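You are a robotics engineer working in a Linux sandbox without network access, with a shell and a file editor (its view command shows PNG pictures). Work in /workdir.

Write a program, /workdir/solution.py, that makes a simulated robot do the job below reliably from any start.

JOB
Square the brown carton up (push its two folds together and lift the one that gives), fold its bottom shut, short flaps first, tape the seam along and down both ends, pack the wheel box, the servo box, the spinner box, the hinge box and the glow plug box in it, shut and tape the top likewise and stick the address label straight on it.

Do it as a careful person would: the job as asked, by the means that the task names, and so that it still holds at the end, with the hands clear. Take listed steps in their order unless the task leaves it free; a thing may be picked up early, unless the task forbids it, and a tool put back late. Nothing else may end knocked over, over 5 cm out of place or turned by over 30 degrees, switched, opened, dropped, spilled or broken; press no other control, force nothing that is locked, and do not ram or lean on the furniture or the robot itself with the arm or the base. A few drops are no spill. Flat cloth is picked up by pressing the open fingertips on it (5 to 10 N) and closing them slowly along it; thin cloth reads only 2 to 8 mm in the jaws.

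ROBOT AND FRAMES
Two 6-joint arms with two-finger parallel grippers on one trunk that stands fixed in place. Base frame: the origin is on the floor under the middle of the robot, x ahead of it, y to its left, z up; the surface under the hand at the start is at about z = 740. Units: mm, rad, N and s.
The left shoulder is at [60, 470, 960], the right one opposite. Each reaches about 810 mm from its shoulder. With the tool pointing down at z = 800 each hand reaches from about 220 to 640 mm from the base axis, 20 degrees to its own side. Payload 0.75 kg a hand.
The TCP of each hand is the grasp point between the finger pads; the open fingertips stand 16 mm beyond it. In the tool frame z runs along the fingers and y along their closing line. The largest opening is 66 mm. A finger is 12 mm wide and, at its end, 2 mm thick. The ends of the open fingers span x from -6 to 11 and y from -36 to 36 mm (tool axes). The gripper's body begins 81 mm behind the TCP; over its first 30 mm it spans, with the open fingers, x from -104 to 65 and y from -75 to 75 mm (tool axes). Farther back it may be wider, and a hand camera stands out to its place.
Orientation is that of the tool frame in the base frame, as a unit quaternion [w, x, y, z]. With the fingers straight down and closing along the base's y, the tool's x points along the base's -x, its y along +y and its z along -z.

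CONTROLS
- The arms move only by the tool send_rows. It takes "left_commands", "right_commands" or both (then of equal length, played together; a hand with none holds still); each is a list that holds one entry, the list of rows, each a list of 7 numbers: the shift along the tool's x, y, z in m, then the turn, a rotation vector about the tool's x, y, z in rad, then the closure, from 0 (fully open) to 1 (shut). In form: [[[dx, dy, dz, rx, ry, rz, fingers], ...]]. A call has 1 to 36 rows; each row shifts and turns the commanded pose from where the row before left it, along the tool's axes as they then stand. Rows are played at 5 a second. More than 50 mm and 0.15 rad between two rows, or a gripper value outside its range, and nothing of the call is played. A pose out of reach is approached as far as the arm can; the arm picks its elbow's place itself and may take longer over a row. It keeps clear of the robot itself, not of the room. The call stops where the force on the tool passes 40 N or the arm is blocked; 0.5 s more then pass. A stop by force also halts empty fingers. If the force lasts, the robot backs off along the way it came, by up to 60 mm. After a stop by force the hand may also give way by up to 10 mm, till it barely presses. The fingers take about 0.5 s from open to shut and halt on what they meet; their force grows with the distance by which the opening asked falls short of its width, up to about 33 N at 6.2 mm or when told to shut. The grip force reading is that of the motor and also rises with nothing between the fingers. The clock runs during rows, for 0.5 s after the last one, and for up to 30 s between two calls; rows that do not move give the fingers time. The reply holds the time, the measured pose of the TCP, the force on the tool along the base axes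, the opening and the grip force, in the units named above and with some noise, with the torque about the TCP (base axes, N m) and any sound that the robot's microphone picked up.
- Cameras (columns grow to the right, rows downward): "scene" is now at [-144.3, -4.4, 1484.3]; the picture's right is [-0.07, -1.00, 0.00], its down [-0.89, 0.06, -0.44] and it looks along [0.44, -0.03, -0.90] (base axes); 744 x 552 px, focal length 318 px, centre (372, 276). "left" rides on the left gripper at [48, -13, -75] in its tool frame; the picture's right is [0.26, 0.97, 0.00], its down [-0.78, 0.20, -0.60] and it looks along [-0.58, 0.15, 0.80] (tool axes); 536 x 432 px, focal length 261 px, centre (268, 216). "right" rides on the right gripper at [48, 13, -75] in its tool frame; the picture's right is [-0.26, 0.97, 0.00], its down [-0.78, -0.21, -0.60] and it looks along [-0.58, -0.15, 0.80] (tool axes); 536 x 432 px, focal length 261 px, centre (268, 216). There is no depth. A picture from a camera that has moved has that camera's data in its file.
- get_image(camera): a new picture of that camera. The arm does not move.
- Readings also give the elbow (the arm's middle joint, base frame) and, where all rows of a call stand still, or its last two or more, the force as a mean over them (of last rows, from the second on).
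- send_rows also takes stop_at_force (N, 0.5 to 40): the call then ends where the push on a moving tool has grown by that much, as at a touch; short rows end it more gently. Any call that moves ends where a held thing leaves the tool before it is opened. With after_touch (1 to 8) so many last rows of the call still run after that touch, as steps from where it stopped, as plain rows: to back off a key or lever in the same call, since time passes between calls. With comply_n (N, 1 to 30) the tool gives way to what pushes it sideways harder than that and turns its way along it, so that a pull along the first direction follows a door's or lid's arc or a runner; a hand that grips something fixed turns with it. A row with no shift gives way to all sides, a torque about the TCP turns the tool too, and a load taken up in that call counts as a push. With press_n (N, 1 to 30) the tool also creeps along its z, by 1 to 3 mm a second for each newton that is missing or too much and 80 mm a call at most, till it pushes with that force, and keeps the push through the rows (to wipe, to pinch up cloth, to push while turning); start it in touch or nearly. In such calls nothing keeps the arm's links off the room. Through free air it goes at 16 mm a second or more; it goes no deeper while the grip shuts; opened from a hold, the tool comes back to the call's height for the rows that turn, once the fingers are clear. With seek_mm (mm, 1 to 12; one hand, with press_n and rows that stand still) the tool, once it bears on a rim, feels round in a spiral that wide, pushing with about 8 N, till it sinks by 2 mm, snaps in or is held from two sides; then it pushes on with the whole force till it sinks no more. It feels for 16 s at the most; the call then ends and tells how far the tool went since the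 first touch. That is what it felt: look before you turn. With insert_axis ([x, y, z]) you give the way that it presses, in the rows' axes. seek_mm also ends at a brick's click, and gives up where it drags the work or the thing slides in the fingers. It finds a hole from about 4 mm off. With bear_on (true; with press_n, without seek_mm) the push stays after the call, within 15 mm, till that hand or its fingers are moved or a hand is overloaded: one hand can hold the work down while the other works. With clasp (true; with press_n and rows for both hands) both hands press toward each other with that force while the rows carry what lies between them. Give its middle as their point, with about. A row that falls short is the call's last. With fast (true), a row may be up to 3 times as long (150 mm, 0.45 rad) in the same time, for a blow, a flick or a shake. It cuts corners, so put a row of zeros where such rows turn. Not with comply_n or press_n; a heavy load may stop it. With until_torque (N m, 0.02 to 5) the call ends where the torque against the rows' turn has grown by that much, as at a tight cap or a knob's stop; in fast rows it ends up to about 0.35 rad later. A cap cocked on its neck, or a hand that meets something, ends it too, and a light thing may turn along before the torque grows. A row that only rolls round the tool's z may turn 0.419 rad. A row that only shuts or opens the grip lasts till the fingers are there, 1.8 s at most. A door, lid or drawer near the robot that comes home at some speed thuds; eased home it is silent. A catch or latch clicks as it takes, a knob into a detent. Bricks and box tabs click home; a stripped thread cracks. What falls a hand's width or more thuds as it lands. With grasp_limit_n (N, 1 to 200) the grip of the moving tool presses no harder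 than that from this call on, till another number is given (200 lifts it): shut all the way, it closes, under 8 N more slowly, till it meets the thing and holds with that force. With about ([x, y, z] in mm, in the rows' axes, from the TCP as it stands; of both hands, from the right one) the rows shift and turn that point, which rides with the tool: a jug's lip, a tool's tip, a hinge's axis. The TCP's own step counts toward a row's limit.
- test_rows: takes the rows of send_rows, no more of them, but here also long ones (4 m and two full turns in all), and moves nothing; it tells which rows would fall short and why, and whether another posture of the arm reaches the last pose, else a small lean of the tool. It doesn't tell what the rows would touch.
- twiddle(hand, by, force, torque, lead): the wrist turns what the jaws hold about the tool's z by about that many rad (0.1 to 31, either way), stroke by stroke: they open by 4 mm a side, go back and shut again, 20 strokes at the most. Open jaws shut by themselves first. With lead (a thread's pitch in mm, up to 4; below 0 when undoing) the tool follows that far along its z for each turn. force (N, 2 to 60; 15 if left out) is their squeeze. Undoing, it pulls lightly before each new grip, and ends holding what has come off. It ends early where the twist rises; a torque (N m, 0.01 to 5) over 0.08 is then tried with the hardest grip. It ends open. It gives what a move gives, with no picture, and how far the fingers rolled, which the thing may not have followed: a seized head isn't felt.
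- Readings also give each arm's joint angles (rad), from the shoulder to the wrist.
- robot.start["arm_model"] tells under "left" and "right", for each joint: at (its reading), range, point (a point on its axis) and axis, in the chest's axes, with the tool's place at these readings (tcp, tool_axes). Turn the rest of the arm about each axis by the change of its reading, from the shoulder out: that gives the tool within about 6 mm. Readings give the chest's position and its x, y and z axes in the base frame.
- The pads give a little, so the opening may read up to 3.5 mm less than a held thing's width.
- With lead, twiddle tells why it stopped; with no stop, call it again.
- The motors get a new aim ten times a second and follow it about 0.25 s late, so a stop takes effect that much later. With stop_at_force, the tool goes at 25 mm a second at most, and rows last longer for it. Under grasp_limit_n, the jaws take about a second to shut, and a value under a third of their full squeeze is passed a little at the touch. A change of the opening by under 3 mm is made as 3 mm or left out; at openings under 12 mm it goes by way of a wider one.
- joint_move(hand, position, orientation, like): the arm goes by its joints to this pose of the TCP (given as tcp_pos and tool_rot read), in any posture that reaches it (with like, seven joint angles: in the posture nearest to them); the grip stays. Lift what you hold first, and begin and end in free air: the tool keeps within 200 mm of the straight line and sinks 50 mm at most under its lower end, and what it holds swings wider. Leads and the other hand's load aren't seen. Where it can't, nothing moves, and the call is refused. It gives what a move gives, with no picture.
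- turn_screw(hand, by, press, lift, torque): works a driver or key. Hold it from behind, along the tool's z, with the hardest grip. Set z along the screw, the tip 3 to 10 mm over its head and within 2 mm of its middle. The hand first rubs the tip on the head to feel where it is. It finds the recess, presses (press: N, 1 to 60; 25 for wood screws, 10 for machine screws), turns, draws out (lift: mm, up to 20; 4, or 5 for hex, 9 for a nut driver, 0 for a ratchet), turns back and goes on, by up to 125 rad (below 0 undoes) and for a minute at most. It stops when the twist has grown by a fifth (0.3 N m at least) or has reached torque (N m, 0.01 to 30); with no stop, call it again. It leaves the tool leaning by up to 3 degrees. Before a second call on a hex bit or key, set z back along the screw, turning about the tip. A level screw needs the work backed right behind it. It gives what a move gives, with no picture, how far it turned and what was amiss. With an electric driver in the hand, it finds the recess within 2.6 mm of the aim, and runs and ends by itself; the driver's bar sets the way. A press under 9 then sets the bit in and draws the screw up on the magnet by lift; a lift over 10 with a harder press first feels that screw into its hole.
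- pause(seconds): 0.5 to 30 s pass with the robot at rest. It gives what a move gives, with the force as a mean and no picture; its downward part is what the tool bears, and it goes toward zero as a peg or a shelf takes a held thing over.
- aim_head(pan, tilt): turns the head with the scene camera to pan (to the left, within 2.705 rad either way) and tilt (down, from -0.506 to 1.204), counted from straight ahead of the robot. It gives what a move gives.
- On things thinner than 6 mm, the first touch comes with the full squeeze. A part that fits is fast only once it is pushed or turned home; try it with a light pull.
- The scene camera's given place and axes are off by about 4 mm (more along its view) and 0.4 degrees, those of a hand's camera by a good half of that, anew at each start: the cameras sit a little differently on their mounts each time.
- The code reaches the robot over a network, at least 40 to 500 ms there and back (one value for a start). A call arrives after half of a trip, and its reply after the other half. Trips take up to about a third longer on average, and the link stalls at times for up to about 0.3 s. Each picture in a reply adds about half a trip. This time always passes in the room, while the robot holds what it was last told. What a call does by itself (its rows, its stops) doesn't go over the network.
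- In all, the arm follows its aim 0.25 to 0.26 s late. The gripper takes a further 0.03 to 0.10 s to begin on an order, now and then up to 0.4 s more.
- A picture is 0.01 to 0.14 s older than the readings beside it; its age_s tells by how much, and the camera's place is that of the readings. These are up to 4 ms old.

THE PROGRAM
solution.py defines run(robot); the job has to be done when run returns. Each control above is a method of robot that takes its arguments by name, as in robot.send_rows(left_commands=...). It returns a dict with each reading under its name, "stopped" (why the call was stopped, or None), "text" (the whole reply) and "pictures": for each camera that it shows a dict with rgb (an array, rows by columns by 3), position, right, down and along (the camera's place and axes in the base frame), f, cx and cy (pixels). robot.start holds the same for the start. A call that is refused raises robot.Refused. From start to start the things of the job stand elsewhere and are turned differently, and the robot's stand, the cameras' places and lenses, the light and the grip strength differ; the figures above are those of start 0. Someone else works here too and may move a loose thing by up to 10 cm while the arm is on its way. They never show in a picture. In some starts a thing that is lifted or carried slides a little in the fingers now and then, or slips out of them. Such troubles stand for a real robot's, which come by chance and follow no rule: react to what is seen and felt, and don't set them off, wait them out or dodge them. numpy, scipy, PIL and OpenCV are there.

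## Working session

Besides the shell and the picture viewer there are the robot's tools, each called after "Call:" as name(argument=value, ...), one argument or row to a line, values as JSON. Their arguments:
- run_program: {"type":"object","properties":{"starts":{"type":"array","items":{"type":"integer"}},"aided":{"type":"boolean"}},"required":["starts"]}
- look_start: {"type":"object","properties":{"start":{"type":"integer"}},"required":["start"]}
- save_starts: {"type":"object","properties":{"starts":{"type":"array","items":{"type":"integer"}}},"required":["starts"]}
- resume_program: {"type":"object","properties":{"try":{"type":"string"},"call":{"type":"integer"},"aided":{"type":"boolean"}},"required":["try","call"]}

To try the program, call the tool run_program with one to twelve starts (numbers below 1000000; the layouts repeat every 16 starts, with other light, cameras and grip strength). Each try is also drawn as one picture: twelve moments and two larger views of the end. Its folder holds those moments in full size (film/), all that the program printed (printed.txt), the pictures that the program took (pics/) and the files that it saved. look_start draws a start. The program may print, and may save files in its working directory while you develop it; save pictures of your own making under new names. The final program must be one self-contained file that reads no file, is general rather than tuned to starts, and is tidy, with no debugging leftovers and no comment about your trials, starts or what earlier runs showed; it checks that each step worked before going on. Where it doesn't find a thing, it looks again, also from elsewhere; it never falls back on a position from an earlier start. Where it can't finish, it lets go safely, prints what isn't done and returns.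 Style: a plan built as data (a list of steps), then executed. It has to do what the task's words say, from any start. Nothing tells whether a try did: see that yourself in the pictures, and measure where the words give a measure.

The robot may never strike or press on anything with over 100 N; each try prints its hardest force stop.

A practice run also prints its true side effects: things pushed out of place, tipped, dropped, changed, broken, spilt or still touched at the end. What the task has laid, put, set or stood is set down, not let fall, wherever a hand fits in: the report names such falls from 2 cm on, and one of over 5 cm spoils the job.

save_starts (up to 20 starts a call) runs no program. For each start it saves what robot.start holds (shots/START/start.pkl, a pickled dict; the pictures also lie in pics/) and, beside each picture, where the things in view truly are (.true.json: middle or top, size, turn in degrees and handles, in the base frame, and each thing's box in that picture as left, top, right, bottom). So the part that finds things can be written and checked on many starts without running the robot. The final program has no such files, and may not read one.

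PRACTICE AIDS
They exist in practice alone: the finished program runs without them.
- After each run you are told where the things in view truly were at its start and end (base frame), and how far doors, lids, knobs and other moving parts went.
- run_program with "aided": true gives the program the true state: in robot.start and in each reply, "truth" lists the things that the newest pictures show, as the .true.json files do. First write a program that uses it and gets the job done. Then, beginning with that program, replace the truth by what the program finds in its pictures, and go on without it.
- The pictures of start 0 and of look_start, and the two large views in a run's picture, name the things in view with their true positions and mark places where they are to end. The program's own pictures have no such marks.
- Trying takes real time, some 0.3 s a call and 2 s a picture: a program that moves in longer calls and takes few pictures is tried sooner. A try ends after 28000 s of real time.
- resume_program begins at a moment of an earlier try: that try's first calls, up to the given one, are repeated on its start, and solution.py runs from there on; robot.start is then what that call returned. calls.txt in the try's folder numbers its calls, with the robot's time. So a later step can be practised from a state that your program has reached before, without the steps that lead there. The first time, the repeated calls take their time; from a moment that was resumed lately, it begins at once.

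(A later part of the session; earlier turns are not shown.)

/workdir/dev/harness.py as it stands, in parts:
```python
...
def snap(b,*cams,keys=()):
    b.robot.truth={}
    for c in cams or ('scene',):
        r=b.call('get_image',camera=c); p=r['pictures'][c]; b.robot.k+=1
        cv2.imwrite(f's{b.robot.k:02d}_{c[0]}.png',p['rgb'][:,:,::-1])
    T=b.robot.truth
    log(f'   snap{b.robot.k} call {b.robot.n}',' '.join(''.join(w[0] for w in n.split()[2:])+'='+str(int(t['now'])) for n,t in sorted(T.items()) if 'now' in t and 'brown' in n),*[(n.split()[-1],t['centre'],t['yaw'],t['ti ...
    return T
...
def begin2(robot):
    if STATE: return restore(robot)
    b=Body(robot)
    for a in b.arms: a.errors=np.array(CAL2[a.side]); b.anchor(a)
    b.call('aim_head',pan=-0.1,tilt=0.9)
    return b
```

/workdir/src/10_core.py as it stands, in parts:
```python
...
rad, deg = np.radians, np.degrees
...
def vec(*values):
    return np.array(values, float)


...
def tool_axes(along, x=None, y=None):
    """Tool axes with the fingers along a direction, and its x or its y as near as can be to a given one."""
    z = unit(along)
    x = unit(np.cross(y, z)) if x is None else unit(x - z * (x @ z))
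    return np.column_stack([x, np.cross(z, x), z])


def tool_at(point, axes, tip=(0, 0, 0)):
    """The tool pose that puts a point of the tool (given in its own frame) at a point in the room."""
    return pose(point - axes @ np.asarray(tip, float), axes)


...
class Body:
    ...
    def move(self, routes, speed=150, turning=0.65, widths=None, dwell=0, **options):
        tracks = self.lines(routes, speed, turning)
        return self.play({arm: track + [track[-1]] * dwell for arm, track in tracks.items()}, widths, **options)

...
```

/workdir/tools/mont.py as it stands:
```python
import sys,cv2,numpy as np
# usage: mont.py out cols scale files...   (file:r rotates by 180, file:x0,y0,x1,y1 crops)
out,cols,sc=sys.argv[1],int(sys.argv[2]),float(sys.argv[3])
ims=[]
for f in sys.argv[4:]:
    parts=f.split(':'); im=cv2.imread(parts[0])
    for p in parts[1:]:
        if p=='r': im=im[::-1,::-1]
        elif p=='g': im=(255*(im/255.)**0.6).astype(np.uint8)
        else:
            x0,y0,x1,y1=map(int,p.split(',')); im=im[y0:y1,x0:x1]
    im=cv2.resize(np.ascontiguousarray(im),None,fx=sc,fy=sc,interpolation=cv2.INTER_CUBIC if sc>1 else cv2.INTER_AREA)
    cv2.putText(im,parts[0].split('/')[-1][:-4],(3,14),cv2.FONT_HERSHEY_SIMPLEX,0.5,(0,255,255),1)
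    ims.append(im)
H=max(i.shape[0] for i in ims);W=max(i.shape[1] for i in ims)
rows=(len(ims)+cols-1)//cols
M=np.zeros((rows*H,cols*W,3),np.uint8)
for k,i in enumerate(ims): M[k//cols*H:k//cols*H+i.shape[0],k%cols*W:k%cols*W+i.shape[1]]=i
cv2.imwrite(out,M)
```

Call:
run_program(
  starts=[2],
  aided=true,
)

```text
start 2: the program ran to its end; ended at 28 s after 35 calls; force stops 0; side effects: sc carton is still touched; sc carton left is still touched; sc carton right is still touched; picture: runs/010_start2/film.png
truly, at the start (base frame, mm): brown carton middle [420.0, -10.0, 742.0], turned -90.0 degrees; wheel box middle [407.0, 209.0, 753.0], turned 68.0 degrees; brown carton inside top [375.0, -10.0, 818.0], turned -90.0 degrees; servo box middle [318.0, 365.0, 755.0], turned -176.0 degrees; spinner box middle [278.0, 212.0, 760.0], turned 89.0 degrees; hinge box middle [498.0, 342.0, 750.0], turned -34.0 degrees; glow plug box middle [283.0, 283.0, 751.0], turned 179.0 degrees; address label middle [555.0, -375.0, 815.0], turned -90.0 degrees; brown carton front bottom flap middle [331.0, -10.0, 742.0], turned to 0.0 degrees (shut 90.0, open 0.0); brown carton left bottom flap middle [335.0, 25.0, 748.0], turned to 0.0 degrees (shut 90.0, open 0.0); brown carton back bottom flap middle [331.0, -160.0, 751.0], turned to 0.0 degrees (shut 90.0, open 0.0); brown carton left wall middle [420.0, 25.0, 748.0], turned to 2.0 degrees (shut 90.0, open 0.0); brown carton back wall middle [420.0, -160.0, 751.0], turned to 178.0 degrees (shut 90.0, open 0.0); brown carton left top flap middle [505.0, 25.0, 748.0], turned to 0.0 degrees (shut 90.0, open 0.0); brown carton front top flap middle [509.0, -10.0, 742.0], turned to 0.0 degrees (shut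 90.0, open 0.0); brown carton back top flap middle [509.0, -160.0, 751.0], turned to 0.0 degrees (shut 90.0, open 0.0)
truly, at the end (base frame, mm): brown carton middle [427.0, -8.0, 763.0], turned -90.0 degrees; wheel box middle [407.0, 209.0, 753.0], turned 68.0 degrees; brown carton inside top [383.0, 7.0, 839.0], turned -90.0 degrees; servo box middle [318.0, 365.0, 755.0], turned -176.0 degrees; spinner box middle [278.0, 212.0, 760.0], turned 89.0 degrees; hinge box middle [498.0, 342.0, 750.0], turned -34.0 degrees; glow plug box middle [283.0, 283.0, 751.0], turned 179.0 degrees; address label middle [555.0, -375.0, 815.0], turned -90.0 degrees; brown carton left wall middle [427.0, 28.0, 763.0], turned to 2.0 degrees (shut 90.0, open 0.0); brown carton right wall middle [427.0, -189.0, 803.0], turned to 2.0 degrees (shut 90.0, open 0.0); brown carton left bottom flap middle [342.0, 28.0, 763.0], turned to 0.0 degrees (shut 90.0, open 0.0); brown carton left top flap middle [512.0, 27.0, 763.0], turned to 0.0 degrees (shut 90.0, open 0.0); brown carton back wall middle [427.0, -153.0, 802.0], turned to 178.0 degrees (shut 90.0, open 0.0); brown carton right bottom flap middle [342.0, -189.0, 803.0], turned to -0.0 degrees (shut 90.0, open 0.0); brown carton front bottom flap middle [338.0, -8.0, 763.0], turned to 0.0 degrees (shut 90.0, open 0.0); brown carton front top flap middle [516.0, -8.0, 763.0], turned to 0.0 degrees (shut 90.0, open 0.0)
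truly, parts that move: brown carton front bottom flap turns from 90 (shut) to 0 (open) degrees: 0 at the start, 0 to 0 on the way, 0 at the end; brown carton left bottom flap turns from 90 (shut) to 0 (open) degrees: 0 at the start, 0 to 0 on the way, 0 at the end; brown carton back bottom flap turns from 90 (shut) to 0 (open) degrees: 0 at the start, 0 to 0 on the way, 0 at the end; brown carton left wall turns from 90 (shut) to 0 (open) degrees: 2 at the start, 2 to 2 on the way, 2 at the end; brown carton back wall turns from 90 (shut) to 0 (open) degrees: 178 at the start, 178 to 178 on the way, 178 at the end; brown carton left top flap turns from 90 (shut) to 0 (open) degrees: 0 at the start, 0 to 0 on the way, 0 at the end; brown carton front top flap turns from 90 (shut) to 0 (open) degrees: 0 at the start, 0 to 0 on the way, 0 at the end; brown carton back top flap turns from 90 (shut) to 0 (open) degrees: 0 at the start, 0 to 0 on the way, 0 at the end
```

```bash
cd /workdir; cat $(tools/last)/out.txt | cut -c1-170 | tail -n +5 | sed 's/ [a-z][bt]f=0//g';P=$(tools/last); python3 tools/mont.py v/a.png 3 1 $P/s01_s.png:130,120,660,450:g $P/s02_r.png:g:r $P/s03_l.png:g:r  $P/s15_s.png:130,120,660,450:g $P/s16_r.png:g:r $P/s17_l.png:g:r
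```

```text
  6     8s l goal [420. 117. 757.] err [ 0.8  0.6 -1.2] 0.3 F [-4.8  3.9  2.3] w 0.0 g 24.8 
  6     8s r goal [ 420. -288.  756.] err [4.  0.8 1. ] 0.5 F [-3.2 -0.8  3.3] w 0.0 g 25.8 
  7     9s l goal [420. 109. 757.] err [-1.1  0.3 -0.6] 0.2 F [-4.9  4.9  3.6] w 0.0 g 25.5 
  7     9s r goal [ 420. -280.  756.] err [ 2.4 -0.1  0.8] 0.2 F [-5.  -1.3  3.2] w 0.0 g 26.3 
   snap3 call 10 bw=178 lw=2 rw=2 ('carton', [420.0, -10.0, 742.0], -90.0, 0)
== saved touch at call 10 t 9.2
 11    11s l goal [420. 107. 757.] err [ 2.9  2.1 -0.4] 0.5 F [-7.8  6.4  4. ] w 0.0 g 25.6 
 11    11s r goal [ 420. -277.  756.] err [ 3.8 -2.8  0.7] 0.5 F [-3.1 -4.6  3.8] w 0.0 g 25.0 
   snap4 call 12 bw=178 lw=2 rw=2 ('carton', [423.0, -10.0, 742.0], -90.0, 0)
 13    13s l goal [420. 103. 757.] err [ 3.8  5.2 -0.4] 0.7 F [-7.2 10.5  6. ] w 0.0 g 25.3 
 13    13s r goal [ 420. -274.  756.] err [ 4.2 -5.7  0.5] 0.6 F [-5.4 -8.3  6.5] w 0.0 g 25.7 
   snap5 call 14 bw=178 lw=2 rw=2 ('carton', [423.0, -10.0, 742.0], -90.0, 0)
 15    14s l goal [420. 100. 757.] err [ 4.2  8.  -0.5] 0.6 F [-9.1 15.8  9. ] w 0.0 g 25.5 
 15    14s r goal [ 420. -271.  756.] err [ 4.8 -8.9 -0. ] 0.8 F [ -6.4 -14.   10.2] w 0.0 g 25.7 
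   snap6 call 16 bw=178 lw=2 rw=2 ('carton', [424.0, -10.0, 742.0], -90.0, 0)
 17    15s r goal [ 420. -271.  762.] err [ 3.  -8.8 -3.8] 0.9 F [ 5.9 -8.  -6. ] w 0.0 g 25.6 
   snap7 call 18 bw=178 lw=2 rw=2 ('carton', [424.0, -11.0, 742.0], -91.0, 0)
 19    17s r goal [ 420. -270.  767.] err [ 1.6 -9.3 -4.9] 1.1 F [ 5.8 -7.  -5.6] w 0.0 g 25.5 
   snap8 call 20 bw=178 lw=2 rw=2 ('carton', [423.0, -11.0, 743.0], -91.0, 1)
 21    18s r goal [ 420. -270.  772.] err [ 1.7 -9.8 -5.3] 1.2 F [ 4.2 -8.4 -5.3] w 0.0 g 25.4 
   snap9 call 22 bw=178 lw=2 rw=2 ('carton', [424.0, -11.0, 745.0], -91.0, 2)
 23    20s r goal [ 420. -269.  780.] err [  1.5 -10.6  -4.4] 0.9 F [ 3.8 -8.2 -6.2] w 0.0 g 25.5 
   snap10 call 24 bw=178 lw=2 rw=2 ('carton', [424.0, -11.0, 747.0], -91.0, 3)
 25    21s r goal [ 420. -268.  787.] err [  1.9 -11.7  -6. ] 1.2 F [ 2.1 -9.7 -5.6] w 0.0 g 26.0 
   snap11 call 26 bw=178 lw=2 rw=2 ('carton', [424.0, -11.0, 749.0], -91.0, 4)
 27    23s r goal [ 420. -265.  797.] err [  2.6 -12.9  -3.9] 1.4 F [ -0.7 -12.7  -4.5] w 0.0 g 25.7 
   snap12 call 28 bw=178 lw=2 rw=2 ('carton', [424.0, -11.0, 753.0], -91.0, 6)
 29    25s r goal [ 420. -260.  812.] err [  6.7 -15.7  -3.5] 1.6 F [ -2.3 -15.1  -3.4] w 0.0 g 25.8 
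   snap13 call 30 bw=178 lw=2 rw=2 ('carton', [426.0, -10.0, 757.0], -90.0, 8)
 31    26s r goal [ 420. -252.  830.] err [  8.5 -20.3  -1.8] 2.2 F [ -1.4 -19.3  -1.5] w 0.0 g 25.6 
   snap14 call 32 bw=178 lw=2 rw=2 ('carton', [427.0, -8.0, 763.0], -90.0, 11)
   snap17 call 35 bw=178 lw=2 rw=2 ('carton', [427.0, -8.0, 763.0], -90.0, 11)
```

```bash
cd /workdir; ls; ls dev src tools runs; cat src/10_core.py
```

```text
dev
pics
runs
shots
solution.py
src
start0
tools
v
dev:
base0.py
cal2v.py
cal_start2.py
core.py
e2.py
e3.py
e4.py
e5.py
e6.py
harness.py

runs:
002_start1
003_start2
004_start2
005_start2
006_start13
006_start2
007_start13
007_start14
008_start2
009_start2
010_start2

src:
10_core.py

tools:
build.py
cal.py
cal2.py
dump.py
fric.py
last
mont.py
rect.py
import cv2
import numpy as np
from scipy.optimize import least_squares
from scipy.spatial.transform import Rotation

# Lengths are in mm, angles in rad unless a name or call says degrees. A pose is a 4x4 matrix.

PI = np.pi
X, Y, Z = np.eye(3)
rad, deg = np.radians, np.degrees
norm = np.linalg.norm

BENCH = 740.0


class Trouble(Exception):
    """A step cannot be carried out or has not worked."""


# ---------------------------------------------------------------- geometry

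def vec(*values):
    return np.array(values, float)


def unit(v):
    return np.asarray(v, float) / norm(v)


def wrap(angle, period=2 * PI):
    return (angle + period / 2) % period - period / 2


def rot(turn):
    return cv2.Rodrigues(np.asarray(turn, float))[0]


def rot_x(a):
    c, s = np.cos(a), np.sin(a)
    return np.array([[1, 0, 0], [0, c, -s], [0, s, c]])


def rot_y(a):
    c, s = np.cos(a), np.sin(a)
    return np.array([[c, 0, s], [0, 1, 0], [-s, 0, c]])


def rot_z(a):
    c, s = np.cos(a), np.sin(a)
    return np.array([[c, -s, 0], [s, c, 0], [0, 0, 1]])


def turn_of(matrix):
    return Rotation.from_matrix(matrix[:3, :3]).as_rotvec()


def pose(place=(0, 0, 0), axes=np.eye(3)):
    result = np.eye(4)
    result[:3, :3], result[:3, 3] = axes, place
    return result


def inverse(p):
    return pose(-p[:3, :3].T @ p[:3, 3], p[:3, :3].T)


def apply(p, points):
    return np.asarray(points, float) @ p[:3, :3].T + p[:3, 3]


def shifted(p, by):
    return pose(p[:3, 3] + by, p[:3, :3])


def turned(p, turn, about):
    return pose(about, rot(turn)) @ pose(-np.asarray(about, float)) @ p


def blend(a, b, share):
    return pose(a[:3, 3] + share * (b[:3, 3] - a[:3, 3]), a[:3, :3] @ rot(share * turn_of(inverse(a) @ b)))


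def gap(a, b):
    """Distance and angle between two poses."""
    return norm(a[:3, 3] - b[:3, 3]), norm(turn_of(inverse(a) @ b))


def heading(angle):
    return vec(np.cos(angle), np.sin(angle), 0)


def yaw_of(v):
    return np.arctan2(v[1], v[0])


def tool_axes(along, x=None, y=None):
    """Tool axes with the fingers along a direction, and its x or its y as near as can be to a given one."""
    z = unit(along)
    x = unit(np.cross(y, z)) if x is None else unit(x - z * (x @ z))
    return np.column_stack([x, np.cross(z, x), z])


def tool_at(point, axes, tip=(0, 0, 0)):
    """The tool pose that puts a point of the tool (given in its own frame) at a point in the room."""
    return pose(point - axes @ np.asarray(tip, float), axes)


# ---------------------------------------------------------------- one arm

UPPER_ARM, FOREARM, HAND = vec(59.55, 0, 300), 300.0, 199.75
JOINT_LOW = vec(-3.054, -1.815, 0.035, -3.054, -1.832, -3.054)
JOINT_HIGH = vec(3.054, 1.221, 3.106, 3.054, 2.199, 3.054)
FULL_OPENING = 66.0


class Arm:
    """Kinematics, calibration and friction model of one arm. Joint vectors are as the motors read them."""

    def __init__(self, side, start):
        self.side = side
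        self.sign = 1 if side == 'right' else -1
        self.shoulder = vec(*start['arm_model'][side]['point'][1]) + vec(*start['chest position']).round()
        self.errors = np.zeros(18)  # joint zeros (6), base shift and turn (6), camera shift and turn (6)
        self.take(start)
        self.restart()
        self.closure = 0.0

    def take(self, reply):
        w, x, y, z = reply[self.side + '_tool_rot']
        self.read_pose = pose(reply[self.side + '_tcp_pos'], Rotation.from_quat([x, y, z, w]).as_matrix())
        self.joints = np.delete(reply[self.side + '_joint angles'], 2)
        self.force = vec(*reply[self.side + '_ft_force'])
        self.width = reply[self.side + '_width']

    def restart(self):
        """The commanded pose has become the measured one."""
        self.commanded = self.read_pose.copy()
        self.aim = self.joints.copy()
        self.lean = np.zeros(6)
        self.trim = np.zeros(6)

    def chain(self, q):
        """Elbow, wrist and tool pose of the ideal arm."""
        s = self.sign
        upper = rot_z(s * q[0]) @ rot_y(q[1])
        fore = upper @ rot_y(q[2])
        elbow = self.shoulder + upper @ UPPER_ARM
        wrist = elbow + FOREARM * fore[:, 2]
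        axes = fore @ rot_z(s * q[3]) @ rot_y(q[4]) @ rot_z(s * q[5])
        return elbow, wrist, pose(wrist + HAND * axes[:, 2], axes)

    def ideal(self, q):
        return self.chain(q)[2]

    def base_error(self, errors):
        return shifted(turned(np.eye(4), errors[9:12], self.shoulder), errors[6:9])

    def true(self, q, errors=None):
        errors = self.errors if errors is None else errors
        return self.base_error(errors) @ self.ideal(q + errors[:6])

    @property
    def at(self):
        """Where the tool truly is."""
        return self.true(self.joints) @ inverse(self.ideal(self.joints)) @ self.read_pose

    @property
    def goal(self):
        """Where the tool is meant to be."""
        return self.true(self.aim)

    def postures(self, target):
        """The joint vectors (wrist bent one way or the other) that put the tool at a true pose."""
        p, s = inverse(self.base_error(self.errors)) @ target, self.sign
        w = p[:3, 3] - HAND * p[:3, 2] - self.shoulder
        upper = norm(UPPER_ARM)
        cosine = (w @ w - upper ** 2 - FOREARM ** 2) / (2 * upper * FOREARM)
        if abs(cosine) > 0.995:
            return []
        bend, kink = np.arccos(cosine), np.arctan2(UPPER_ARM[0], UPPER_ARM[2])
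        slope = np.arctan2(np.hypot(w[0], w[1]), w[2])
        lift = slope - np.arctan2(FOREARM * np.sin(bend), upper + FOREARM * np.cos(bend)) - kink
        m = (rot_z(yaw_of(w)) @ rot_y(lift + bend + kink)).T @ p[:3, :3]
        return [vec(s * yaw_of(w), lift, bend + kink, s * np.arctan2(k * m[1, 2], k * m[0, 2]),
                    k * np.arccos(np.clip(m[2, 2], -1, 1)), s * np.arctan2(k * m[2, 1], -k * m[2, 0]))
                - self.errors[:6] for k in (1, -1)]

    @staticmethod
    def slack(q):
        return min((q - JOINT_LOW).min(), (JOINT_HIGH - q).min())

    def follow(self, poses, q=None):
        """The joints along a run of true poses, or None where the arm cannot follow it."""
        q, track = self.aim if q is None else q, []
        for p in poses:
            options = [q + wrap(option - q) for option in self.postures(p)]
            if not options:
                return None
            q = min(options, key=lambda option: np.abs(option - q).sum())
            if self.slack(q) < 0.02:
                return None
            track.append(q)
        return track

    def command_for(self, q):
        """Aims at these joints; returns the joints to command, given that each trails by its friction."""
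        self.lean = np.clip(self.lean + (q - self.aim) / 0.0015, -1, 1)
        self.aim = q
        reach = norm((self.chain(q)[1] - self.shoulder)[:2])
        rising = vec(-3, 2, 0, -3, -2, -4)
        falling = vec(2, 18 + 0.048 * reach, 15, 4, 4.5, 2)
        lag = (rising + falling + self.lean * (rising - falling)) / 2000
        return np.clip(q - lag - self.trim, JOINT_LOW + 0.004, JOINT_HIGH - 0.004)


# ---------------------------------------------------------------- both arms and the head

ROW_TIME, ROWS_PER_CALL = 0.2, 36


def closure_for(width):
    return float(np.clip(1 - width / FULL_OPENING, 0, 1))


class Body:
    """Moves the arms to true poses."""

    def __init__(self, robot):
        self.robot = robot
        self.reply = robot.start
        self.left, self.right = Arm('left', robot.start), Arm('right', robot.start)
        self.arms = (self.left, self.right)

    def call(self, control, **arguments):
        reply = getattr(self.robot, control)(**arguments)
        if 'left_tcp_pos' in reply:
            self.reply = reply
            for arm in self.arms:
                arm.take(reply)
        return reply

    def anchor(self, arm):
        """Makes the commanded pose known again, with the hand in free air."""
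        target = arm.ideal(arm.joints - vec(0, 0.015, 0.005, 0, 0, 0))
        x, y, z, w = Rotation.from_matrix(target[:3, :3]).as_quat().tolist()
        try:
            self.call('joint_move', hand=arm.side, position=target[:3, 3].tolist(), orientation=[w, x, y, z],
                      like=np.insert(arm.joints, 2, 0).tolist())
        except self.robot.Refused:
            return
        arm.restart()
        arm.commanded = target

    def play(self, tracks, widths=None, **options):
        """Plays joint tracks, one entry a row. Returns why it was stopped, or None."""
        count = max(len(track) for track in tracks.values())
        poses, closures = {}, {}
        for arm, track in tracks.items():
            track = list(track) + [track[-1]] * (count - len(track))
            poses[arm] = [arm.commanded] + [arm.ideal(arm.command_for(q)) for q in track]
            width = (widths or {}).get(arm)
            closures[arm] = ([arm.closure] * count if width is None else
                             [closure_for(w) for w in np.broadcast_to(width, count)])
        rows = {arm: [] for arm in tracks}
        for i in range(count):
            steps = [gap(p[i], p[i + 1]) for p in poses.values()]
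            parts = int(max(max(d / 49, a / 0.147) for d, a in steps)) + 1
            for arm, p in poses.items():
                for k in range(parts):
                    step = inverse(blend(p[i], p[i + 1], k / parts)) @ blend(p[i], p[i + 1], (k + 1) / parts)
                    rows[arm].append([*(step[:3, 3] / 1000).tolist(), *turn_of(step).tolist(), closures[arm][i]])
        for arm in tracks:
            arm.commanded, arm.closure = poses[arm][-1], closures[arm][-1]
        for first in range(0, len(rows[arm]), ROWS_PER_CALL):
            commands = {arm.side + '_commands': [rows[arm][first:first + ROWS_PER_CALL]] for arm in tracks}
            reply = self.call('send_rows', **commands, **options)
            stop = reply['stopped'] or next((key for key in reply if 'out of reach' in key), None)
            if stop:
                for arm in tracks:
                    arm.restart()
                return stop
        return None

    def lines(self, routes, speed, turning):
        """Joint tracks along straight lines through the poses of each route, the arms keeping step."""
        routes = {arm: [arm.goal] + (route if isinstance(route, list) else [route]) for arm, route in routes.items()}
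        poses = {arm: [] for arm in routes}
        for i in range(max(len(route) for route in routes.values()) - 1):
            legs = {arm: (route[min(i, len(route) - 1)], route[min(i + 1, len(route) - 1)])
                    for arm, route in routes.items()}
            time = max(max(d / speed, a / turning) for d, a in (gap(*leg) for leg in legs.values()))
            count = max(1, int(np.ceil(time / ROW_TIME - 0.05)))
            for arm, leg in legs.items():
                poses[arm] += [blend(*leg, (k + 1) / count) for k in range(count)]
        tracks = {arm: arm.follow(poses[arm]) for arm in routes}
        for arm, track in tracks.items():
            if track is None:
                raise Trouble(f'the {arm.side} arm cannot reach {routes[arm][-1][:3, 3].round()}')
        return tracks

    def move(self, routes, speed=150, turning=0.65, widths=None, dwell=0, **options):
        tracks = self.lines(routes, speed, turning)
        return self.play({arm: track + [track[-1]] * dwell for arm, track in tracks.items()}, widths, **options)

    def swing(self, targets, widths=None, speed=210, turning=0.68):
        """Goes by the joints, through free air, to a true pose or a joint vector."""
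        ends = {}
        for arm, target in targets.items():
            options = [target] if target.ndim == 1 else arm.postures(target)[:1]
            if not options or arm.slack(options[0]) < 0.02:
                raise Trouble(f'the {arm.side} arm cannot reach {target[:3, 3].round()}')
            ends[arm] = options[0]
        shares = np.linspace(0, 1, 41)
        times = np.zeros(len(shares) - 1)
        for arm, end in ends.items():
            poses = [arm.ideal(arm.aim + share * (end - arm.aim)) for share in shares]
            steps = np.array([gap(a, b) for a, b in zip(poses, poses[1:])]) / (speed, turning)
            times = np.maximum(times, np.maximum(steps.max(1), np.abs(end - arm.aim).max() / 40 / 1.2))
        clock = np.r_[0, np.cumsum(times + 1e-6)]
        shares = np.interp(np.linspace(0, clock[-1], int(np.ceil(clock[-1] / ROW_TIME)) + 1)[1:], clock, shares)
        return self.play({arm: [arm.aim + share * (end - arm.aim) for share in shares] for arm, end in ends.items()},
                         widths)

    def settle(self, *arms, within=1.2, tries=3):
        """Works off what is left between where the hands are and where they are meant to be."""
        for _ in range(tries):
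            off = [arm for arm in arms if gap(arm.at, arm.goal)[0] > within]
            if not off:
                return
            for arm in off:
                miss = arm.joints - arm.aim
                moved = np.abs(miss) > 0.0012
                same_way = moved & (np.sign(-miss) == np.sign(arm.lean))
                arm.trim = np.clip(arm.trim + np.where(same_way, miss, 0), -0.06, 0.06)
                arm.lean = np.where(moved, np.sign(-miss), arm.lean)
            self.play({arm: [arm.aim] * 2 for arm in off})

    def grip(self, widths, rows=4, **options):
        return self.play({arm: [arm.aim] * rows for arm in widths}, widths, **options)
```

```bash
cd /workdir; cat dev/harness.py; cat dev/e6.py; cat tools/build.py; cat tools/mont.py
```

```text
# ================= development harness =================
import pickle, builtins, base64, traceback, zlib
np.set_printoptions(precision=1, suppress=True, linewidth=200)
def log(*a):
    with open('out.txt','a') as f: builtins.print(*a,file=f)
class Spy:
    def __init__(s,robot): s.r=robot; s.start=robot.start; s.Refused=robot.Refused; s.n=0; s.truth={}; s.k=0; s.t=0
    def __getattr__(s,name):
        f=getattr(s.r,name)
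        def g(**kw):
            r=f(**kw)
            if name!='test_rows': s.n+=1
            s.t=r.get('t',s.t)
            if 'truth' in r and name=='get_image': s.truth.update({t['name']:t for t in r['truth']}); s.new=[t['name'] for t in r['truth']]
            extra=[l for l in r['text'].split('\n') if not l.startswith(('t:','left_','right_','left joints','right joints','chest','head','stops so','taken'))]
            if extra and name!='test_rows': log('   TEXT',s.n,[e[:200] for e in extra])
            return r
        return g
_play=Body.play
VERB=[1]
def _p(self,tracks,widths=None,**o):
    goals={a:a.true(t[-1]) for a,t in tracks.items()}
    r=_play(self,tracks,widths,**o)
    if VERB[0]:
      for a,g in goals.items():
        log(f'{self.robot.n:3d} {self.robot.t:5.0f}s',a.side[0],'goal',g[:3,3].round(),'err',a.at[:3,3]-g[:3,3],'%.1f'%deg(gap(a.at,g)[1]),'F',a.force,'w',a.width,'g',self.reply[a.side+'_grasp_force'],'STOP' if r else '')
    return r
Body.play=_p
def snap(b,*cams,keys=()):
    b.robot.truth={}
    for c in cams or ('scene',):
        r=b.call('get_image',camera=c); p=r['pictures'][c]; b.robot.k+=1
        cv2.imwrite(f's{b.robot.k:02d}_{c[0]}.png',p['rgb'][:,:,::-1])
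    T=b.robot.truth
    log(f'   snap{b.robot.k} call {b.robot.n}',' '.join(''.join(w[0] for w in n.split()[2:])+'='+str(int(t['now'])) for n,t in sorted(T.items()) if 'now' in t and 'brown' in n),*[(n.split()[-1],t['centre'],t['yaw'],t['tilt']) for n,t in T.items() if n=='brown carton' or any(k in n for k in keys)])
    return T
def save(obj,b,name):
    r=b.robot; b.robot=None; rep=b.reply; b.reply={k:v for k,v in rep.items() if k not in('pictures','truth')}
    def plain(o):
        return o
    import sys,types
    m=sys.modules.setdefault('sol',types.ModuleType('sol'))
    for k,v in list(globals().items()):
        if isinstance(v,type) and v.__module__ in('<run_path>','__main__','sol'): v.__module__='sol'; setattr(m,k,v)
    pickle.dump((r.n,obj),open(f'state_{name}.pkl','wb')); b.robot=r; b.reply=rep
    log('== saved',name,'at call',r.n,'t',r.t)
def restore(robot):
    import sys,types
    m=sys.modules.setdefault('sol',types.ModuleType('sol'))
    for k,v in list(globals().items()):
        if isinstance(v,type) and v.__module__ in('<run_path>','__main__','sol'): v.__module__='sol'; setattr(m,k,v)
    n,obj=pickle.loads(zlib.decompress(base64.b64decode(STATE))); robot.n=n
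    b=getattr(obj,'body',obj); b.robot=robot
    return obj
def run(robot):
    try: experiment(Spy(robot))
    except Exception: log(traceback.format_exc())
CAL2={'left':[0.02266, 0.0066, 0.00244, -0.07545, -0.01612, -0.01877, -2.58425, -2.8796, 0.54702, 0.002, -0.0053, -0.00029, -0.30448, 3.2258, 1.61033, 0.00145, 0.00406, 0.00016],'right':[0.0128, -0.00071, -0.0074, -0.0345, -0.03146, 0.02749, -6.64075, 0.21559, 0.07606, -1e-05, 0.00407, 0.00021, 1.32824, -0.99176, 0.34194, 0.00211, -0.00087, 4e-05]}
def begin2(robot):
    if STATE: return restore(robot)
    b=Body(robot)
    for a in b.arms: a.errors=np.array(CAL2[a.side]); b.anchor(a)
    b.call('aim_head',pan=-0.1,tilt=0.9)
    return b
def experiment(robot):
    b=begin2(robot); L,R=b.arms
    RL=lambda t:tool_axes((0,-np.sin(rad(t)),-np.cos(rad(t))),x=-X); RR=lambda t:tool_axes((0,np.sin(rad(t)),-np.cos(rad(t))),x=-X)
    l=lambda y,z,t=30:tool_at(vec(420,y,z),RL(t),(0,0,17)); r=lambda y,z,t=35:tool_at(vec(420,y,z),RR(t),(0,0,17))
    b.swing({L:l(112,790),R:r(-282,790)},widths={L:0,R:0})
    b.move({L:l(112,744),R:r(-282,744)}); b.move({L:l(108,742),R:r(-278,742.5)},speed=20)
    b.move({L:l(101,742),R:r(-270,742.5)},speed=20); snap(b,'scene','right','left')
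    save(b,b,'touch')
    for d in (3,6,9):
        b.move({L:l(101-d,742),R:r(-270+d,742.5)},speed=20); snap(b)
    for a in (2,4,6,9,12,16,22,30):
        b.move({R:r(-120-141*np.cos(rad(a)),742.5+148*np.sin(rad(a)))},speed=30); snap(b)
    snap(b,'scene','right','left')
# build.py EXPERIMENT.py [STATE.pkl]  -> solution.py = src/*.py + dev/harness.py + experiment (+ embedded state)
# build.py final -> solution.py = src/*.py
import sys,glob,base64,zlib,ast,pickle
s='\n\n'.join(open(f).read() for f in sorted(glob.glob('/workdir/src/*.py')))
if sys.argv[1]!='final':
    s+=open('/workdir/dev/harness.py').read()+open(sys.argv[1]).read()
    if len(sys.argv)>2:
        raw=open(sys.argv[2],'rb').read(); s+='\nSTATE=%r\n'%base64.b64encode(zlib.compress(raw)).decode()
        import pickletools; print('call',next(a for o,a,p in pickletools.genops(raw) if o.name.startswith('BININT')))
    else: s+='\nSTATE=None\n'
ast.parse(s); open('/workdir/solution.py','w').write(s)
import sys,cv2,numpy as np
# usage: mont.py out cols scale files...   (file:r rotates by 180, file:x0,y0,x1,y1 crops)
out,cols,sc=sys.argv[1],int(sys.argv[2]),float(sys.argv[3])
ims=[]
for f in sys.argv[4:]:
    parts=f.split(':'); im=cv2.imread(parts[0])
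    for p in parts[1:]:
        if p=='r': im=im[::-1,::-1]
        elif p=='g': im=(255*(im/255.)**0.6).astype(np.uint8)
        else:
            x0,y0,x1,y1=map(int,p.split(',')); im=im[y0:y1,x0:x1]
    im=cv2.resize(np.ascontiguousarray(im),None,fx=sc,fy=sc,interpolation=cv2.INTER_CUBIC if sc>1 else cv2.INTER_AREA)
    cv2.putText(im,parts[0].split('/')[-1][:-4],(3,14),cv2.FONT_HERSHEY_SIMPLEX,0.5,(0,255,255),1)
    ims.append(im)
H=max(i.shape[0] for i in ims);W=max(i.shape[1] for i in ims)
rows=(len(ims)+cols-1)//cols
M=np.zeros((rows*H,cols*W,3),np.uint8)
for k,i in enumerate(ims): M[k//cols*H:k//cols*H+i.shape[0],k%cols*W:k%cols*W+i.shape[1]]=i
cv2.imwrite(out,M)
```

View /workdir/v/a.png

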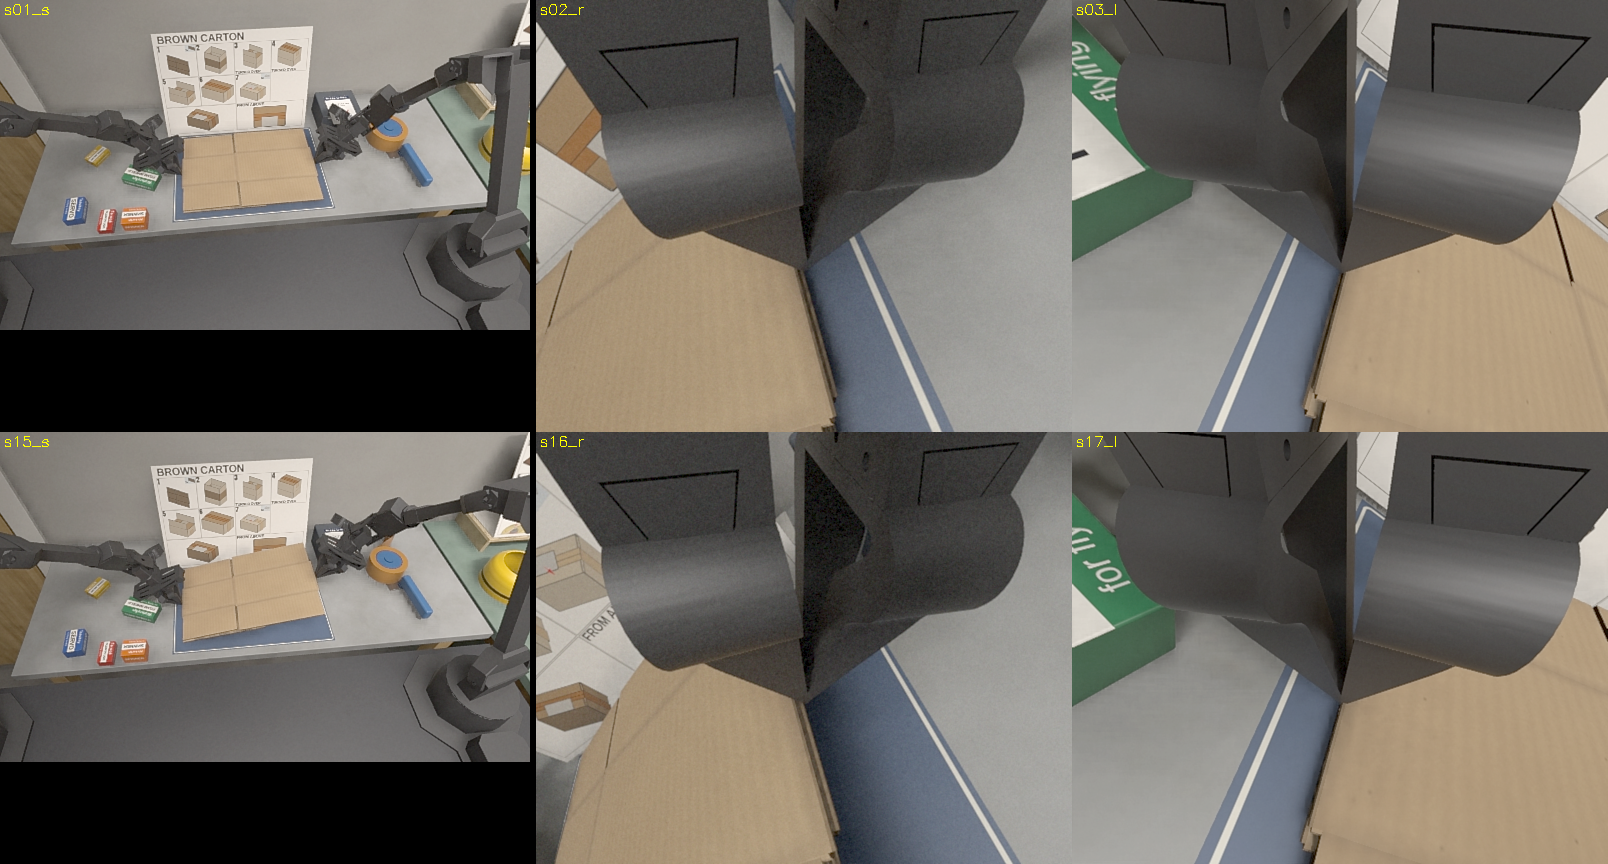

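```bash
cd /workdir; cat runs/010_start2/out.txt | head -40; cat > dev/e7.py <<'E'
def experiment(robot):
    b=begin2(robot); L,R=b.arms
    RL=lambda t:tool_axes((0,-np.sin(rad(t)),-np.cos(rad(t))),x=-X); RR=lambda t:tool_axes((0,np.sin(rad(t)),-np.cos(rad(t))),x=-X)
    l=lambda y,z,t=30:tool_at(vec(420,y,z),RL(t),(0,0,17)); r=lambda y,z,t=35:tool_at(vec(420,y,z),RR(t),(0,0,17))
    for d in (8,12,16,19):
        if b.move({L:l(101-d,742),R:r(-270+d,743)},speed=20): break
        snap(b)
    snap(b,'right','left')
    for z in (746,750,755,760,770,780):
        if b.move({R:r(-270+19,z)},speed=20): break
        snap(b)
    snap(b,'scene','right','left')
E
python3 tools/build.py dev/e7.py runs/010_start2/state_touch.pkl; head -12 runs/010_start2/calls.txt
```

```text
  4     6s l goal [420. 121. 805.] err [-0.9  0.5 -1.3] 0.3 F [1.1 0.3 2.2] w 0.0 g 25.8 
  4     6s r goal [ 420. -292.  804.] err [ 4.6  0.9 -0. ] 0.5 F [ 1.5 -0.3  2.2] w 0.0 g 25.4 
  5     7s l goal [420. 121. 759.] err [-0.  -0.2 -1.8] 0.3 F [-4.6  3.2  2.4] w 0.0 g 25.3 
  5     7s r goal [ 420. -292.  758.] err [ 3.5 -0.3  0.4] 0.2 F [-4.2 -1.4  2.9] w 0.0 g 26.2 
  6     8s l goal [420. 117. 757.] err [ 0.8  0.6 -1.2] 0.3 F [-4.8  3.9  2.3] w 0.0 g 24.8 
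  6     8s r goal [ 420. -288.  756.] err [4.  0.8 1. ] 0.5 F [-3.2 -0.8  3.3] w 0.0 g 25.8 
  7     9s l goal [420. 109. 757.] err [-1.1  0.3 -0.6] 0.2 F [-4.9  4.9  3.6] w 0.0 g 25.5 
  7     9s r goal [ 420. -280.  756.] err [ 2.4 -0.1  0.8] 0.2 F [-5.  -1.3  3.2] w 0.0 g 26.3 
   snap3 call 10 bbf=0 btf=0 bw=178 fbf=0 ftf=0 lbf=0 ltf=0 lw=2 rbf=0 rw=2 ('carton', [420.0, -10.0, 742.0], -90.0, 0)
== saved touch at call 10 t 9.2
 11    11s l goal [420. 107. 757.] err [ 2.9  2.1 -0.4] 0.5 F [-7.8  6.4  4. ] w 0.0 g 25.6 
 11    11s r goal [ 420. -277.  756.] err [ 3.8 -2.8  0.7] 0.5 F [-3.1 -4.6  3.8] w 0.0 g 25.0 
   snap4 call 12 btf=0 bw=178 fbf=0 lbf=0 ltf=0 lw=2 rbf=0 rw=2 ('carton', [423.0, -10.0, 742.0], -90.0, 0)
 13    13s l goal [420. 103. 757.] err [ 3.8  5.2 -0.4] 0.7 F [-7.2 10.5  6. ] w 0.0 g 25.3 
 13    13s r goal [ 420. -274.  756.] err [ 4.2 -5.7  0.5] 0.6 F [-5.4 -8.3  6.5] w 0.0 g 25.7 
   snap5 call 14 btf=0 bw=178 fbf=0 lbf=0 ltf=0 lw=2 rbf=0 rw=2 ('carton', [423.0, -10.0, 742.0], -90.0, 0)
 15    14s l goal [420. 100. 757.] err [ 4.2  8.  -0.5] 0.6 F [-9.1 15.8  9. ] w 0.0 g 25.5 
 15    14s r goal [ 420. -271.  756.] err [ 4.8 -8.9 -0. ] 0.8 F [ -6.4 -14.   10.2] w 0.0 g 25.7 
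   snap6 call 16 btf=0 bw=178 fbf=0 lbf=0 ltf=0 lw=2 rbf=0 rw=2 ('carton', [424.0, -10.0, 742.0], -90.0, 0)
 17    15s r goal [ 420. -271.  762.] err [ 3.  -8.8 -3.8] 0.9 F [ 5.9 -8.  -6. ] w 0.0 g 25.6 
   snap7 call 18 btf=0 bw=178 fbf=0 lbf=0 ltf=0 lw=2 rbf=0 rw=2 ('carton', [424.0, -11.0, 742.0], -91.0, 0)
 19    17s r goal [ 420. -270.  767.] err [ 1.6 -9.3 -4.9] 1.1 F [ 5.8 -7.  -5.6] w 0.0 g 25.5 
   snap8 call 20 btf=0 bw=178 fbf=0 lbf=0 ltf=0 lw=2 rbf=0 rw=2 ('carton', [423.0, -11.0, 743.0], -91.0, 1)
 21    18s r goal [ 420. -270.  772.] err [ 1.7 -9.8 -5.3] 1.2 F [ 4.2 -8.4 -5.3] w 0.0 g 25.4 
   snap9 call 22 btf=0 bw=178 fbf=0 lbf=0 ltf=0 lw=2 rbf=0 rw=2 ('carton', [424.0, -11.0, 745.0], -91.0, 2)
 23    20s r goal [ 420. -269.  780.] err [  1.5 -10.6  -4.4] 0.9 F [ 3.8 -8.2 -6.2] w 0.0 g 25.5 
   snap10 call 24 btf=0 bw=178 fbf=0 lbf=0 ltf=0 lw=2 rbf=0 rw=2 ('carton', [424.0, -11.0, 747.0], -91.0, 3)
 25    21s r goal [ 420. -268.  787.] err [  1.9 -11.7  -6. ] 1.2 F [ 2.1 -9.7 -5.6] w 0.0 g 26.0 
   snap11 call 26 btf=0 bw=178 fbf=0 lbf=0 ltf=0 lw=2 rbf=0 rw=2 ('carton', [424.0, -11.0, 749.0], -91.0, 4)
 27    23s r goal [ 420. -265.  797.] err [  2.6 -12.9  -3.9] 1.4 F [ -0.7 -12.7  -4.5] w 0.0 g 25.7 
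   snap12 call 28 bw=178 fbf=0 ftf=0 lbf=0 ltf=0 lw=2 rbf=0 rw=2 ('carton', [424.0, -11.0, 753.0], -91.0, 6)
 29    25s r goal [ 420. -260.  812.] err [  6.7 -15.7  -3.5] 1.6 F [ -2.3 -15.1  -3.4] w 0.0 g 25.8 
   snap13 call 30 bw=178 fbf=0 ftf=0 lbf=0 ltf=0 lw=2 rbf=0 rw=2 ('carton', [426.0, -10.0, 757.0], -90.0, 8)
 31    26s r goal [ 420. -252.  830.] err [  8.5 -20.3  -1.8] 2.2 F [ -1.4 -19.3  -1.5] w 0.0 g 25.6 
   snap14 call 32 bw=178 fbf=0 ftf=0 lbf=0 ltf=0 lw=2 rbf=0 rw=2 ('carton', [427.0, -8.0, 763.0], -90.0, 11)
   snap17 call 35 bw=178 fbf=0 ftf=0 lbf=0 ltf=0 lw=2 rbf=0 rw=2 ('carton', [427.0, -8.0, 763.0], -90.0, 11)
call 10
1 0.8 s joint_move
2 1.8 s joint_move
3 3.1 s aim_head
4 5.7 s send_rows
5 6.9 s send_rows
6 8.0 s send_rows
7 9.2 s send_rows
8 9.4 s get_image
9 9.8 s get_image
10 10.2 s get_image
11 11.2 s send_rows
12 11.5 s get_image
```

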